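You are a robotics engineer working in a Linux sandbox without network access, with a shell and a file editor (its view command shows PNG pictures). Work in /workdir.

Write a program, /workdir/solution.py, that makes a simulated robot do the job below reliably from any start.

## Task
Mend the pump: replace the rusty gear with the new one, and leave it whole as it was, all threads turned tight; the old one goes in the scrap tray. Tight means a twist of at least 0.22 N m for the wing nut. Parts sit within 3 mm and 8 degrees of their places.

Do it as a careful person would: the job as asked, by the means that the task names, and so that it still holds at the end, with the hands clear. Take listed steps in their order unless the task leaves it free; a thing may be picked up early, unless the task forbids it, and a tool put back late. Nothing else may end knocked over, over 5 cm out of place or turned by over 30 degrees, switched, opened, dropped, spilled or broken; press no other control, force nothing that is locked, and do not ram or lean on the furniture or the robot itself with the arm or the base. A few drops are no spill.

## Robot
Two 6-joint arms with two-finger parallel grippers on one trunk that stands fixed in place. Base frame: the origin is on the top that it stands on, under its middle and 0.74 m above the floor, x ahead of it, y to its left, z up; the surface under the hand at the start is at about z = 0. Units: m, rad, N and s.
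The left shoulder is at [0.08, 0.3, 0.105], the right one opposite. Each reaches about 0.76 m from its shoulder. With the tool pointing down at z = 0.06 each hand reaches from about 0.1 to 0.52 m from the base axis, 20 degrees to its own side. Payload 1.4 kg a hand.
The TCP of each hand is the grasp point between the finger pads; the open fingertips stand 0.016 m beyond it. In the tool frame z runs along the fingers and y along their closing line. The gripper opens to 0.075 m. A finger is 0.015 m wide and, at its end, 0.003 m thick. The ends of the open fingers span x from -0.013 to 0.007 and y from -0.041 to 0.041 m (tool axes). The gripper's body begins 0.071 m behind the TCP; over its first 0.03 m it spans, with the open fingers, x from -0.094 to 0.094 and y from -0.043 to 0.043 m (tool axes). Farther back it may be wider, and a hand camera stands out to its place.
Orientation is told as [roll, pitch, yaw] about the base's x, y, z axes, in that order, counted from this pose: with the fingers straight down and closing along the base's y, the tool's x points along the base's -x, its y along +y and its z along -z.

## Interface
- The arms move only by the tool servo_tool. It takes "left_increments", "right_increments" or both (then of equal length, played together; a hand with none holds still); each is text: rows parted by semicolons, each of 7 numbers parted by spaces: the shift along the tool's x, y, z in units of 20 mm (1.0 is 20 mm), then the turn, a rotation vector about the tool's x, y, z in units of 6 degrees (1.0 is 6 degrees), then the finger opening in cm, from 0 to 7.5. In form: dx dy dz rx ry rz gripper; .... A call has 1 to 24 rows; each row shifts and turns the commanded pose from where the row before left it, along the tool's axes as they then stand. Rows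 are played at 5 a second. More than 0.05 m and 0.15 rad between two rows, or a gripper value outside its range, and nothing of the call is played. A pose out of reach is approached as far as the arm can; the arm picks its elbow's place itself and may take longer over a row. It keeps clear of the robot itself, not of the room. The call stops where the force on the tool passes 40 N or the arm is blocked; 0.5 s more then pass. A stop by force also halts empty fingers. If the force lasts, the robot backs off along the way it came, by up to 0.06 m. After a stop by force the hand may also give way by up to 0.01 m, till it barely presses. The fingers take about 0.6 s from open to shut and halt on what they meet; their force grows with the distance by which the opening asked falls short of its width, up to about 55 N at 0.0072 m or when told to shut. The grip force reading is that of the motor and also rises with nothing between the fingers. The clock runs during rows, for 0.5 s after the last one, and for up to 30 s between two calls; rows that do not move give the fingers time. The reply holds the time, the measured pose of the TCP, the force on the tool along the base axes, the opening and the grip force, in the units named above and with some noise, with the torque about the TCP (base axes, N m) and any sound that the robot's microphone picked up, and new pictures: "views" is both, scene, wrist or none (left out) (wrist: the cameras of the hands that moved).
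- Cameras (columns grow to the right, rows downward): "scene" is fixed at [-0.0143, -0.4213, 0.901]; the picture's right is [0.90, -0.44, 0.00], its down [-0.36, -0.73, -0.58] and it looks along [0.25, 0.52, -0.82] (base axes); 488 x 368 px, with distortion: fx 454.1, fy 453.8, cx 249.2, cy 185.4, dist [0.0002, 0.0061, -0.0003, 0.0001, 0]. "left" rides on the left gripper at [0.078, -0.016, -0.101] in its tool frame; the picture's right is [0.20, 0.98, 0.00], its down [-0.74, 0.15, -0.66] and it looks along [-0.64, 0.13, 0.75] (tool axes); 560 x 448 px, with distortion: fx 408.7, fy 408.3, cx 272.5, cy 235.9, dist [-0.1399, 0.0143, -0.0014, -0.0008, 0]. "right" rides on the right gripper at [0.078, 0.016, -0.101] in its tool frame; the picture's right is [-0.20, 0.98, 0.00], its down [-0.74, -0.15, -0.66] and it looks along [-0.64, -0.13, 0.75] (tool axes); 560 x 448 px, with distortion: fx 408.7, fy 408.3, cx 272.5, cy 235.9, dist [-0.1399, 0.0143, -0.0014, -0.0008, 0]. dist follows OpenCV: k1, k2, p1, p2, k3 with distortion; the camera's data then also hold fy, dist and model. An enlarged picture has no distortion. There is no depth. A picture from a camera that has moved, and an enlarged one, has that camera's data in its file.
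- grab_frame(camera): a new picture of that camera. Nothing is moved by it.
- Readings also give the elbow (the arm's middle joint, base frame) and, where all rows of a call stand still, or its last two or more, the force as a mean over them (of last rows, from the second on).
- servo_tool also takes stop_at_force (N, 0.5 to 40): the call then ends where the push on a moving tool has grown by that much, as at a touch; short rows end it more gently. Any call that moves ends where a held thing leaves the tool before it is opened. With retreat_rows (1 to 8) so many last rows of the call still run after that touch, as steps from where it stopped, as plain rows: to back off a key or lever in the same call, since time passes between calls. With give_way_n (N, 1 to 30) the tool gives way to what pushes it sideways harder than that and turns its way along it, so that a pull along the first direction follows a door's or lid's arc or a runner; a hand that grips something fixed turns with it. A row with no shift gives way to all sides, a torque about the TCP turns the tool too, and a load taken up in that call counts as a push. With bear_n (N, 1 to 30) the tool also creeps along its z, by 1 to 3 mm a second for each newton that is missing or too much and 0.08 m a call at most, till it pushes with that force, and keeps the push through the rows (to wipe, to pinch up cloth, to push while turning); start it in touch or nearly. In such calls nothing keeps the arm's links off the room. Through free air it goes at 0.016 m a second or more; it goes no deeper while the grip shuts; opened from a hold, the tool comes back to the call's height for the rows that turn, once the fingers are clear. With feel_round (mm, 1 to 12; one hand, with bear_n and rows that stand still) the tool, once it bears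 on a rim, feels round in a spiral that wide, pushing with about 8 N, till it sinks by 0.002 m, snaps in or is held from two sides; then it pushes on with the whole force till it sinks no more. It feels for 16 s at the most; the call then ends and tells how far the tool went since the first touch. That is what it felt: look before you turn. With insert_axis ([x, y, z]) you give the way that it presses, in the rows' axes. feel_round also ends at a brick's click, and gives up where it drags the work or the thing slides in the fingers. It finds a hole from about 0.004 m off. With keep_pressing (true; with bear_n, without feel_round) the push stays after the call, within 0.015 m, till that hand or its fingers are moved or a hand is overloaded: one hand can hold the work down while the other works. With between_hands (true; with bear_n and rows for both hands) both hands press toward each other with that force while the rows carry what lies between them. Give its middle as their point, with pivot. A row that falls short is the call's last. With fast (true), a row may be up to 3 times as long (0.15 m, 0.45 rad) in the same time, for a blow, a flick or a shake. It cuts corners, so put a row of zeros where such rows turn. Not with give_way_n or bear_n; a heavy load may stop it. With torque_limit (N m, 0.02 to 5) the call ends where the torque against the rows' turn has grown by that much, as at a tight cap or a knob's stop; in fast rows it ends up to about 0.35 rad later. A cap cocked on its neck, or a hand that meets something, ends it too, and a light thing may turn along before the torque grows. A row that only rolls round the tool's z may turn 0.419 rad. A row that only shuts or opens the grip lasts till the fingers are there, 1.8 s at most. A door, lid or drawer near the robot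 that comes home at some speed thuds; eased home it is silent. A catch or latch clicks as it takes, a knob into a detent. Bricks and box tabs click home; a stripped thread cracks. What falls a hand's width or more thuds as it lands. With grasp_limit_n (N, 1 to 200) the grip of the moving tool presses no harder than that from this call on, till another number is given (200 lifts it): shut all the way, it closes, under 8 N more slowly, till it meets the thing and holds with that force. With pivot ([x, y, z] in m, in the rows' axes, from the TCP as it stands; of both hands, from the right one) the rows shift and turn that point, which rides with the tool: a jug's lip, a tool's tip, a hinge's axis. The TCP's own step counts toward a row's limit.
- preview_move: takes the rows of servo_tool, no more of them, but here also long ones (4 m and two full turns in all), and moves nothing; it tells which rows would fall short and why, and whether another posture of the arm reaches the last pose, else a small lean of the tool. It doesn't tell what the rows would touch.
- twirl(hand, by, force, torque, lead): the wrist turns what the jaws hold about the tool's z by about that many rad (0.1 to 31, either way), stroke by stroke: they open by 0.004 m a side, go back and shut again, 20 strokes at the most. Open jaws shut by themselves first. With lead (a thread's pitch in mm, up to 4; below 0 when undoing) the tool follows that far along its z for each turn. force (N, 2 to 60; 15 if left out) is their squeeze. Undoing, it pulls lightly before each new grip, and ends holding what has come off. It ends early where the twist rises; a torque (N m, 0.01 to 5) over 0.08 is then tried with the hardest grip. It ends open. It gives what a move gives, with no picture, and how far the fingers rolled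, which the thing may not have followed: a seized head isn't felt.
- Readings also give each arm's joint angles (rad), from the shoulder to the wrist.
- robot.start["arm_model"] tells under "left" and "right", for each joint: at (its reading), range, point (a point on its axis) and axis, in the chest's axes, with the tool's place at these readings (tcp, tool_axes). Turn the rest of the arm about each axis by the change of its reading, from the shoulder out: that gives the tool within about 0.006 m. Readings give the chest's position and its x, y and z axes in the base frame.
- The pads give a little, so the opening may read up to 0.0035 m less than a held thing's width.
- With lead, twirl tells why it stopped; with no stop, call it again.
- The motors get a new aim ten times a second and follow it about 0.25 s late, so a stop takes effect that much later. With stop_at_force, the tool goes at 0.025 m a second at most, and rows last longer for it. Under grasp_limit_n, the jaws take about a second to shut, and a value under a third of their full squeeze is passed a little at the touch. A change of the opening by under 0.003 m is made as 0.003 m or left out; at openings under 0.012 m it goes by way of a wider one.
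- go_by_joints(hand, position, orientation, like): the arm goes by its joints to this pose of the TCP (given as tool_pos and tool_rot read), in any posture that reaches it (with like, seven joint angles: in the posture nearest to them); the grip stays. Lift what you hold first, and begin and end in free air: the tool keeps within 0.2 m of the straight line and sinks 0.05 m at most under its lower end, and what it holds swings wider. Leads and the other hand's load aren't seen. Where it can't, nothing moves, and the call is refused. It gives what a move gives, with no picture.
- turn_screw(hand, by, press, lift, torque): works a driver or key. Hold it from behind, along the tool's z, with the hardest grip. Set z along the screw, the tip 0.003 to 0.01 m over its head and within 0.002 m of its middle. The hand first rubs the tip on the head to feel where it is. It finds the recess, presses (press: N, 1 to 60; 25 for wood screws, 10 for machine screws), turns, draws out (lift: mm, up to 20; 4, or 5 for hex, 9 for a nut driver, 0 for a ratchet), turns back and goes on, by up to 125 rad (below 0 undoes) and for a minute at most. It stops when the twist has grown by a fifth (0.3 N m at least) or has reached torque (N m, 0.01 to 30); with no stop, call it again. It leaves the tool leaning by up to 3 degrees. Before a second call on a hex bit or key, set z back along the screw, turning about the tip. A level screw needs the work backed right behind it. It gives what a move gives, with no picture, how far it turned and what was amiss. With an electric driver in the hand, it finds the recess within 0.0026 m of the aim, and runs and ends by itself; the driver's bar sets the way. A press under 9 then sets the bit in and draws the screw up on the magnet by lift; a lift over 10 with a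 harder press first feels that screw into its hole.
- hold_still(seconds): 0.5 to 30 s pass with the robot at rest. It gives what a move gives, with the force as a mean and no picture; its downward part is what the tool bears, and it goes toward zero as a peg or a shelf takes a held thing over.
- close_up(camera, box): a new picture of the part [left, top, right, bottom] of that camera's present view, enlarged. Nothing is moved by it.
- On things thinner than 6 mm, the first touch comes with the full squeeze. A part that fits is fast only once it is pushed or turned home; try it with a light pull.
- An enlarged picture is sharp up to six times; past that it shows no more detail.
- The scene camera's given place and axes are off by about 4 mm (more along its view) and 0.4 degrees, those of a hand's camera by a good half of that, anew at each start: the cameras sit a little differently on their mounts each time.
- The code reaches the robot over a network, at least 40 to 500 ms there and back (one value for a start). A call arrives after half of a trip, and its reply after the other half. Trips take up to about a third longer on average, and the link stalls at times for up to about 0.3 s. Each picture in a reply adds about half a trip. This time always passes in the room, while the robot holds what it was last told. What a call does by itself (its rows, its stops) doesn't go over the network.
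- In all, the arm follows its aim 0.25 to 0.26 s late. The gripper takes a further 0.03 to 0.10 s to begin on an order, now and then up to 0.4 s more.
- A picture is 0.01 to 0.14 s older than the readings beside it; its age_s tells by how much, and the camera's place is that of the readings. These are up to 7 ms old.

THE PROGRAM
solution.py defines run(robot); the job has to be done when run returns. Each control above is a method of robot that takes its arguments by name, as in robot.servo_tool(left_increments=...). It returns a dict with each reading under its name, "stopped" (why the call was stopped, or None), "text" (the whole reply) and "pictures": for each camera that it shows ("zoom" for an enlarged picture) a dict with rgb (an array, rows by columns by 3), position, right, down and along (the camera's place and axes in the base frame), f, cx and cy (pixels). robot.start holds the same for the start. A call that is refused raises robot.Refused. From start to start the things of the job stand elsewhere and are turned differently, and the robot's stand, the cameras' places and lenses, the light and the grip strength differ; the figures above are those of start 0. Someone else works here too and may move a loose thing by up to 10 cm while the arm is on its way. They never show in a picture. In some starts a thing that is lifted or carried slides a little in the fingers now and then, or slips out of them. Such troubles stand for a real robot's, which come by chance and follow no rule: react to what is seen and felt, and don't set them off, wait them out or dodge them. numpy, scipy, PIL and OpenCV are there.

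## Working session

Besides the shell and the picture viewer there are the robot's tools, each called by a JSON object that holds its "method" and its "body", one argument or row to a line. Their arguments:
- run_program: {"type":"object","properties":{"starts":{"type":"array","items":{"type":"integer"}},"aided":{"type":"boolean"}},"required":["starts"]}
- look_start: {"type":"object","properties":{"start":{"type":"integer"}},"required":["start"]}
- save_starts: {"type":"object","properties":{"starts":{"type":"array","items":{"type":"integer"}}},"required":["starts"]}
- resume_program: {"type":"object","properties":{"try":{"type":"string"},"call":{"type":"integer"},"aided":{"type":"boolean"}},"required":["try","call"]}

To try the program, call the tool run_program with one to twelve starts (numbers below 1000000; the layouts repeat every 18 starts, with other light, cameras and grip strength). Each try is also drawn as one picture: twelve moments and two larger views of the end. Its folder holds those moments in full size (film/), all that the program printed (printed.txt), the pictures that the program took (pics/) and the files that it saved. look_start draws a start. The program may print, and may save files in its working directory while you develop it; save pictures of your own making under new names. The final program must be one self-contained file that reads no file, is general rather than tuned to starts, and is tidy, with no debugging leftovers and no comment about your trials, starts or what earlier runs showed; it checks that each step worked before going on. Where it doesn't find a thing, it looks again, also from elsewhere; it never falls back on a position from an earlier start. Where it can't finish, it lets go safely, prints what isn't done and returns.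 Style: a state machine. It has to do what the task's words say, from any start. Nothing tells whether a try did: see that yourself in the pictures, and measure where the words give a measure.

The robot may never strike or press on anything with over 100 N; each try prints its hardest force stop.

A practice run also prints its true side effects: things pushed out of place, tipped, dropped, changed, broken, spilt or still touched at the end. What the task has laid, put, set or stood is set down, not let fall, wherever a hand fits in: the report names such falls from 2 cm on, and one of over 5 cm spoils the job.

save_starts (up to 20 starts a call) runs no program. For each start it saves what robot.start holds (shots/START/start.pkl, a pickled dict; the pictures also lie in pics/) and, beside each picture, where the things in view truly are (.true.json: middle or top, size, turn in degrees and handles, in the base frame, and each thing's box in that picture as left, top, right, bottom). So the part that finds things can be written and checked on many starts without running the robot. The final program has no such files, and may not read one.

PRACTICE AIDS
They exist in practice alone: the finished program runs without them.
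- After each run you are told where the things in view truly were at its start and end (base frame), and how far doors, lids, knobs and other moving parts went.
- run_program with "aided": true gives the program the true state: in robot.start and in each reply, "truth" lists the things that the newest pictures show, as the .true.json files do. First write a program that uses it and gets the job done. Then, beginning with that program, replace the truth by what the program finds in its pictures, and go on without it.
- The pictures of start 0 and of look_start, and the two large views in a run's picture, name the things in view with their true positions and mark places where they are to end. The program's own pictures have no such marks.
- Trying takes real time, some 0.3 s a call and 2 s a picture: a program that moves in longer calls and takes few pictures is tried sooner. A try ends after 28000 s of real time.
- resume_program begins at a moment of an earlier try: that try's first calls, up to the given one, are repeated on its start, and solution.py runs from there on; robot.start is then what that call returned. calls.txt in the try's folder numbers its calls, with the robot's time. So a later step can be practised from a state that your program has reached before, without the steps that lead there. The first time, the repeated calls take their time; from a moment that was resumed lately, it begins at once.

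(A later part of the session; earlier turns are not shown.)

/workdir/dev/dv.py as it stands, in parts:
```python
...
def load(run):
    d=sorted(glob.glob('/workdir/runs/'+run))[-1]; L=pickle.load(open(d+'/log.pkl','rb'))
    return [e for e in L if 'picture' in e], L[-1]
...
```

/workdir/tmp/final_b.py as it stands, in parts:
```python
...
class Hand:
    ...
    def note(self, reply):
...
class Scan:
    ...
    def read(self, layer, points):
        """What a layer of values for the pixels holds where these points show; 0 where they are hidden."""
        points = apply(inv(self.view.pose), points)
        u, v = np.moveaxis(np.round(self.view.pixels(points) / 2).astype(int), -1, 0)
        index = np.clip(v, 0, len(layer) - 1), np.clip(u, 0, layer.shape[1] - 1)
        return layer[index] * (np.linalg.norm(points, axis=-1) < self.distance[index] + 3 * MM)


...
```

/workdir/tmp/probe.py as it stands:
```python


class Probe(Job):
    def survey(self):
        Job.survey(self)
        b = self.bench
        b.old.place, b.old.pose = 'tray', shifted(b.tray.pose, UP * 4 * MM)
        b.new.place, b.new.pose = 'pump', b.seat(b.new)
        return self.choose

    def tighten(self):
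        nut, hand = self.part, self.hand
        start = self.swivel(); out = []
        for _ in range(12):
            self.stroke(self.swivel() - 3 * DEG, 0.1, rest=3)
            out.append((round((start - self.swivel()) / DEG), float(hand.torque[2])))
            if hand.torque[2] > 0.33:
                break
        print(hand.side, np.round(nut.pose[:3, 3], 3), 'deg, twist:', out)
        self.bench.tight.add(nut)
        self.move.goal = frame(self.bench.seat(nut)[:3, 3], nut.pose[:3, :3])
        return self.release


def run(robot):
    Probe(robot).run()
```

{"method": "resume_program", "body": {
  "try": "037_start439",
  "call": 504
}}

```text
start 439: the program crashed; ended at 1257 s after 0 calls; force stops 0; side effects: none; picture: runs/038_start439/film.png
truly, at the start (base frame, m): drive gear middle [0.34, 0.135, 0.058], turned -90.0 degrees; new gear middle [0.163, 0.101, 0.033], turned -170.0 degrees; wear plate middle [0.34, 0.12, 0.059], turned -90.0 degrees; pump cover middle [0.34, 0.12, 0.077], turned -90.0 degrees; thick washer middle [0.34, 0.182, 0.089], turned -90.0 degrees; thick washer middle [0.34, 0.058, 0.089], turned -90.0 degrees; wing nut middle [0.34, 0.182, 0.104], turned -90.0 degrees; wing nut middle [0.34, 0.058, 0.104], turned -90.0 degrees; scrap top [0.458, -0.167, 0.004], turned -67.0 degrees; scrap tray middle [0.458, -0.167, 0.018], turned -67.0 degrees; pump leaflet middle [0.54, 0.162, 0.133], turned -87.0 degrees; gear block middle [0.26, -0.145, 0.013], turned -90.0 degrees; wiper roll middle [0.64, 0.62, 0.095], turned -90.0 degrees
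truly, at the end (base frame, m): drive gear middle [0.34, 0.135, 0.058], turned -90.0 degrees; wear plate middle [0.34, 0.12, 0.059], turned -90.0 degrees; pump cover middle [0.34, 0.12, 0.077], turned -90.0 degrees; thick washer middle [0.339, 0.182, 0.089], turned -175.0 degrees; thick washer middle [0.34, 0.058, 0.089], turned 123.0 degrees; wing nut middle [0.34, 0.182, 0.104], turned -27.0 degrees; wing nut middle [0.34, 0.058, 0.104], turned 113.0 degrees; gear block middle [0.26, -0.145, 0.013], turned -90.0 degrees; scrap tray middle [0.46, -0.166, 0.018], turned -67.0 degrees; pump leaflet middle [0.54, 0.162, 0.133], turned -87.0 degrees
Traceback (most recent call last):
  File "solution.py", line 2368, in run
    Probe(robot).run()
    ~~~~~^^^^^^^
  File "solution.py", line 1761, in __init__
    self.hands = [Hand(robot, side) for side in ('right', 'left')]
                  ~~~~^^^^^^^^^^^^^
  File "solution.py", line 642, in __init__
    self.mount = measure_mount(robot.start['pictures'][side], self.read, self.width)
                               ~~~~~~~~~~~~~~~~~~~~~~~^^^^^^
KeyError: 'right'
```

```bash
cd /workdir && cp tmp/final_b.py solution.py && cmp solution.py runs/037_start439/solution.py && echo restored
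```

```text
restored
```

{"method": "save_starts", "body": {
  "starts": [439]
}}

```text
shots/439: start.pkl, pics/000_scene.true.json, pics/000_right.true.json, pics/000_left.true.json
```

```bash
cd /workdir && sed -n 60,140p dev/dbg.py | grep -n -i -A14 "def run" | head -50; grep -n -A14 "def regain" src/e_hand.py; ls dev
```

```text
38:def run(robot):
39-    j=Job.__new__(Job); JOB[0]=j; j.state='init'
40-    try:
41-        j.__init__(Spy(robot)); j.run()
42-    except Exception:
43-        log(traceback.format_exc()); builtins.print(traceback.format_exc()[-600:])
44-    finally:
45-        if LOG: LOG[-1].pop('raw',None)
46-        if hasattr(j,'bench'): LOG.append(dict(free=np.packbits(j.bench.free),first=j.robot.first))
47-        save(); log('cpu',time.process_time())
251:    def regain(self):
252-        """In free air: if the arm stands far from its aim or its goal, take where it stands for the aim."""
253-        miss = gap(self.read, self.aim)
254-        if norm(miss[:3]) > 12 * MM or norm(miss[3:]) > 2 * DEG or norm(gap(self.pose, self.goal)[:3]) > 9 * MM:
255-            self.aim, self.trim = self.read, np.r_[UP * self.sag, 0, 0, 0]
256-
257-    def grip(self, opening, rows=2, **options):
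258-        return self.play([(None, opening)] * rows, **options)
base0.py
dbg.py
dv.py
e1.py
e2.py
e3.py
e4.py
e5.py
e6.py
e7.py
e8.py
e9.py
ed.py
hand0.py
hand1.py
kin0.py
lab1.py
lab2.py
lab3.py
lg.py
mk.sh
mont.py
res.py
sh.sh
vis0.py
```

```bash
cd /workdir && cat dev/res.py | head -40; python3 - <<'E'
s=open('tmp/probe.py').read()
s=s.replace("""def run(robot):
    Probe(robot).run()
""","""class Wrapped:
    def __init__(self, robot, start):
        self.robot, self.start = robot, start

    def __getattr__(self, name):
        return getattr(self.robot, name)


def run(robot):
    import pickle
    job = Probe(Wrapped(robot, pickle.load(open('/workdir/shots/439/start.pkl', 'rb'))))
    for hand in job.hands:
        hand.note(robot.start)
        hand.aim, hand.opening = hand.read, 0.0
    job.run()
""")
open('tmp/probe.py','w').write(s)
E
cat tmp/final_b.py tmp/probe.py > solution.py && python3 -m py_compile solution.py
```

```text
def run(robot):
    builtins.CLASSES=globals()
    j=pickle.load(gzip.open(DUMP)); JOB[0]=j; j.robot=Spy(robot)
    for h in j.hands: h.robot=j.robot
    Job.survey=Job.recover
    for p in j.bench.parts: p.__dict__.setdefault("barred",[])
    try: j.run()
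    except Exception:
        log(traceback.format_exc()); builtins.print(traceback.format_exc()[-600:])
    finally:
        if LOG: LOG[-1].pop('raw',None)
        LOG.append(dict(free=np.packbits(j.bench.free),first=j.robot.first)); save()
```

{"method": "resume_program", "body": {
  "try": "037_start439",
  "call": 504
}}

```text
start 439: the program ran to its end; ended at 1442 s after 65 calls; force stops 0; side effects: none; picture: runs/040_start439/film.png
truly, at the start (base frame, m): drive gear middle [0.34, 0.135, 0.058], turned -90.0 degrees; new gear middle [0.163, 0.101, 0.033], turned -170.0 degrees; wear plate middle [0.34, 0.12, 0.059], turned -90.0 degrees; pump cover middle [0.34, 0.12, 0.077], turned -90.0 degrees; thick washer middle [0.34, 0.182, 0.089], turned -90.0 degrees; thick washer middle [0.34, 0.058, 0.089], turned -90.0 degrees; wing nut middle [0.34, 0.182, 0.104], turned -90.0 degrees; wing nut middle [0.34, 0.058, 0.104], turned -90.0 degrees; scrap top [0.458, -0.167, 0.004], turned -67.0 degrees; scrap tray middle [0.458, -0.167, 0.018], turned -67.0 degrees; pump leaflet middle [0.54, 0.162, 0.133], turned -87.0 degrees; gear block middle [0.26, -0.145, 0.013], turned -90.0 degrees; wiper roll middle [0.64, 0.62, 0.095], turned -90.0 degrees
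truly, at the end (base frame, m): drive gear middle [0.34, 0.135, 0.058], turned -90.0 degrees; wear plate middle [0.34, 0.12, 0.059], turned -90.0 degrees; pump cover middle [0.34, 0.12, 0.077], turned -90.0 degrees; thick washer middle [0.339, 0.182, 0.089], turned -175.0 degrees; thick washer middle [0.34, 0.058, 0.089], turned 123.0 degrees; wing nut middle [0.34, 0.182, 0.104], turned -28.0 degrees; wing nut middle [0.34, 0.058, 0.104], turned 113.0 degrees; gear block middle [0.26, -0.145, 0.013], turned -90.0 degrees; scrap tray middle [0.46, -0.166, 0.018], turned -67.0 degrees; pump leaflet middle [0.54, 0.162, 0.133], turned -87.0 degrees
left [0.32  0.197 0.093] deg, twist: [(3, 0.14), (6, 0.13), (9, 0.11), (12, 0.08), (15, 0.17), (18, 0.14), (22, 0.26), (25, 0.47)]
left [0.323 0.073 0.093] deg, twist: [(3, 0.13), (6, 0.12), (9, 0.11), (12, 0.09), (15, 0.14), (18, 0.17), (21, 0.23), (24, 0.37)]
The pump is mended, and the rusty gear is in the scrap tray.
```

```bash
cd /workdir && cp tmp/final_b.py solution.py && cmp solution.py runs/037_start439/solution.py && echo restored
```

```text
restored
```

```bash
cd /workdir && cmp solution.py tmp/final_b.py && cmp solution.py runs/036_start424/solution.py && cmp solution.py runs/037_start447/solution.py && echo same; sed -n 1,30p solution.py; grep -n -i -E "truth|pickle|open\(|debug|trial|imwrite|\.save|TODO|layout|earlier|practice|aided" solution.py; grep -n "print(" solution.py; grep -n "#" solution.py | cut -c1-150; awk 'length>120' solution.py | wc -l; tail -4 solution.py; for s in $(seq 424 435); do grep -c "slipped" runs/036_start$s/printed.txt; done | tr '\n' ' '; for s in $(seq 436 447); do grep -c "slipped" runs/037_start$s/printed.txt; done | tr '\n' ' '
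```

```text
same
"""Mend the pump: strip it, swap the rusty gear for the new one, build it up and tighten the wing nuts.

The arms' readings are several millimetres and degrees off, so every step is measured in the hand's
camera: solid models of the pump, the parts and the fingers are fitted to the edges in its pictures.
"""
import collections
import contextlib
import copy
import functools
import itertools

import cv2
import numpy as np
from scipy.sparse.csgraph import dijkstra
from scipy.spatial.distance import cdist
from scipy.spatial.transform import Rotation

MM = 0.001
DEG = np.pi / 180
UP = np.array([0.0, 0.0, 1.0])
FINGERS_DOWN = np.diag([-1.0, 1.0, -1.0])


# ---------------------------------------------------------------- geometry

def unit(v):
    v = np.asarray(v, float)
    return v / (np.linalg.norm(v, axis=-1, keepdims=True) + 1e-12)


1779:        print(f'{self.part.name if self.part else "pump"}: {setback}')
2338:        print(f'Not done: {left}.' if left else 'The pump is mended, and the rusty gear is in the scrap tray.')
24:# ---------------------------------------------------------------- geometry
60:# Directions that are spread evenly over a sphere.
125:# ---------------------------------------------------------------- pictures and model fitting
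392:# ---------------------------------------------------------------- the things, in millimetres
422:# A finger's cross-sections from its tip back (tool z, x from and to, inner and outer face): as much of it as the
423:# hand's camera sees, and all of it.
548:# ---------------------------------------------------------------- the arms
883:# ---------------------------------------------------------------- finding things
1227:# ---------------------------------------------------------------- the bench: what is where, and how to move it
1421:    # ---- planning
1733:# ---------------------------------------------------------------- the job
1735:# Postures as Hand.posture takes them, and for each round of a search how far beyond the place and how turned to look.
1774:            except Exception as setback:  # a refused call or a sum that fails is a setback like any other
1789:    # ---- motions and looks
1935:    # ---- turning a nut
1977:    # ---- the states
0


def run(robot):
    Job(robot).run()
0 0 2 1 0 0 0 0 0 0 0 0 1 0 0 0 0 0 0 0 0 0 0 3 
```

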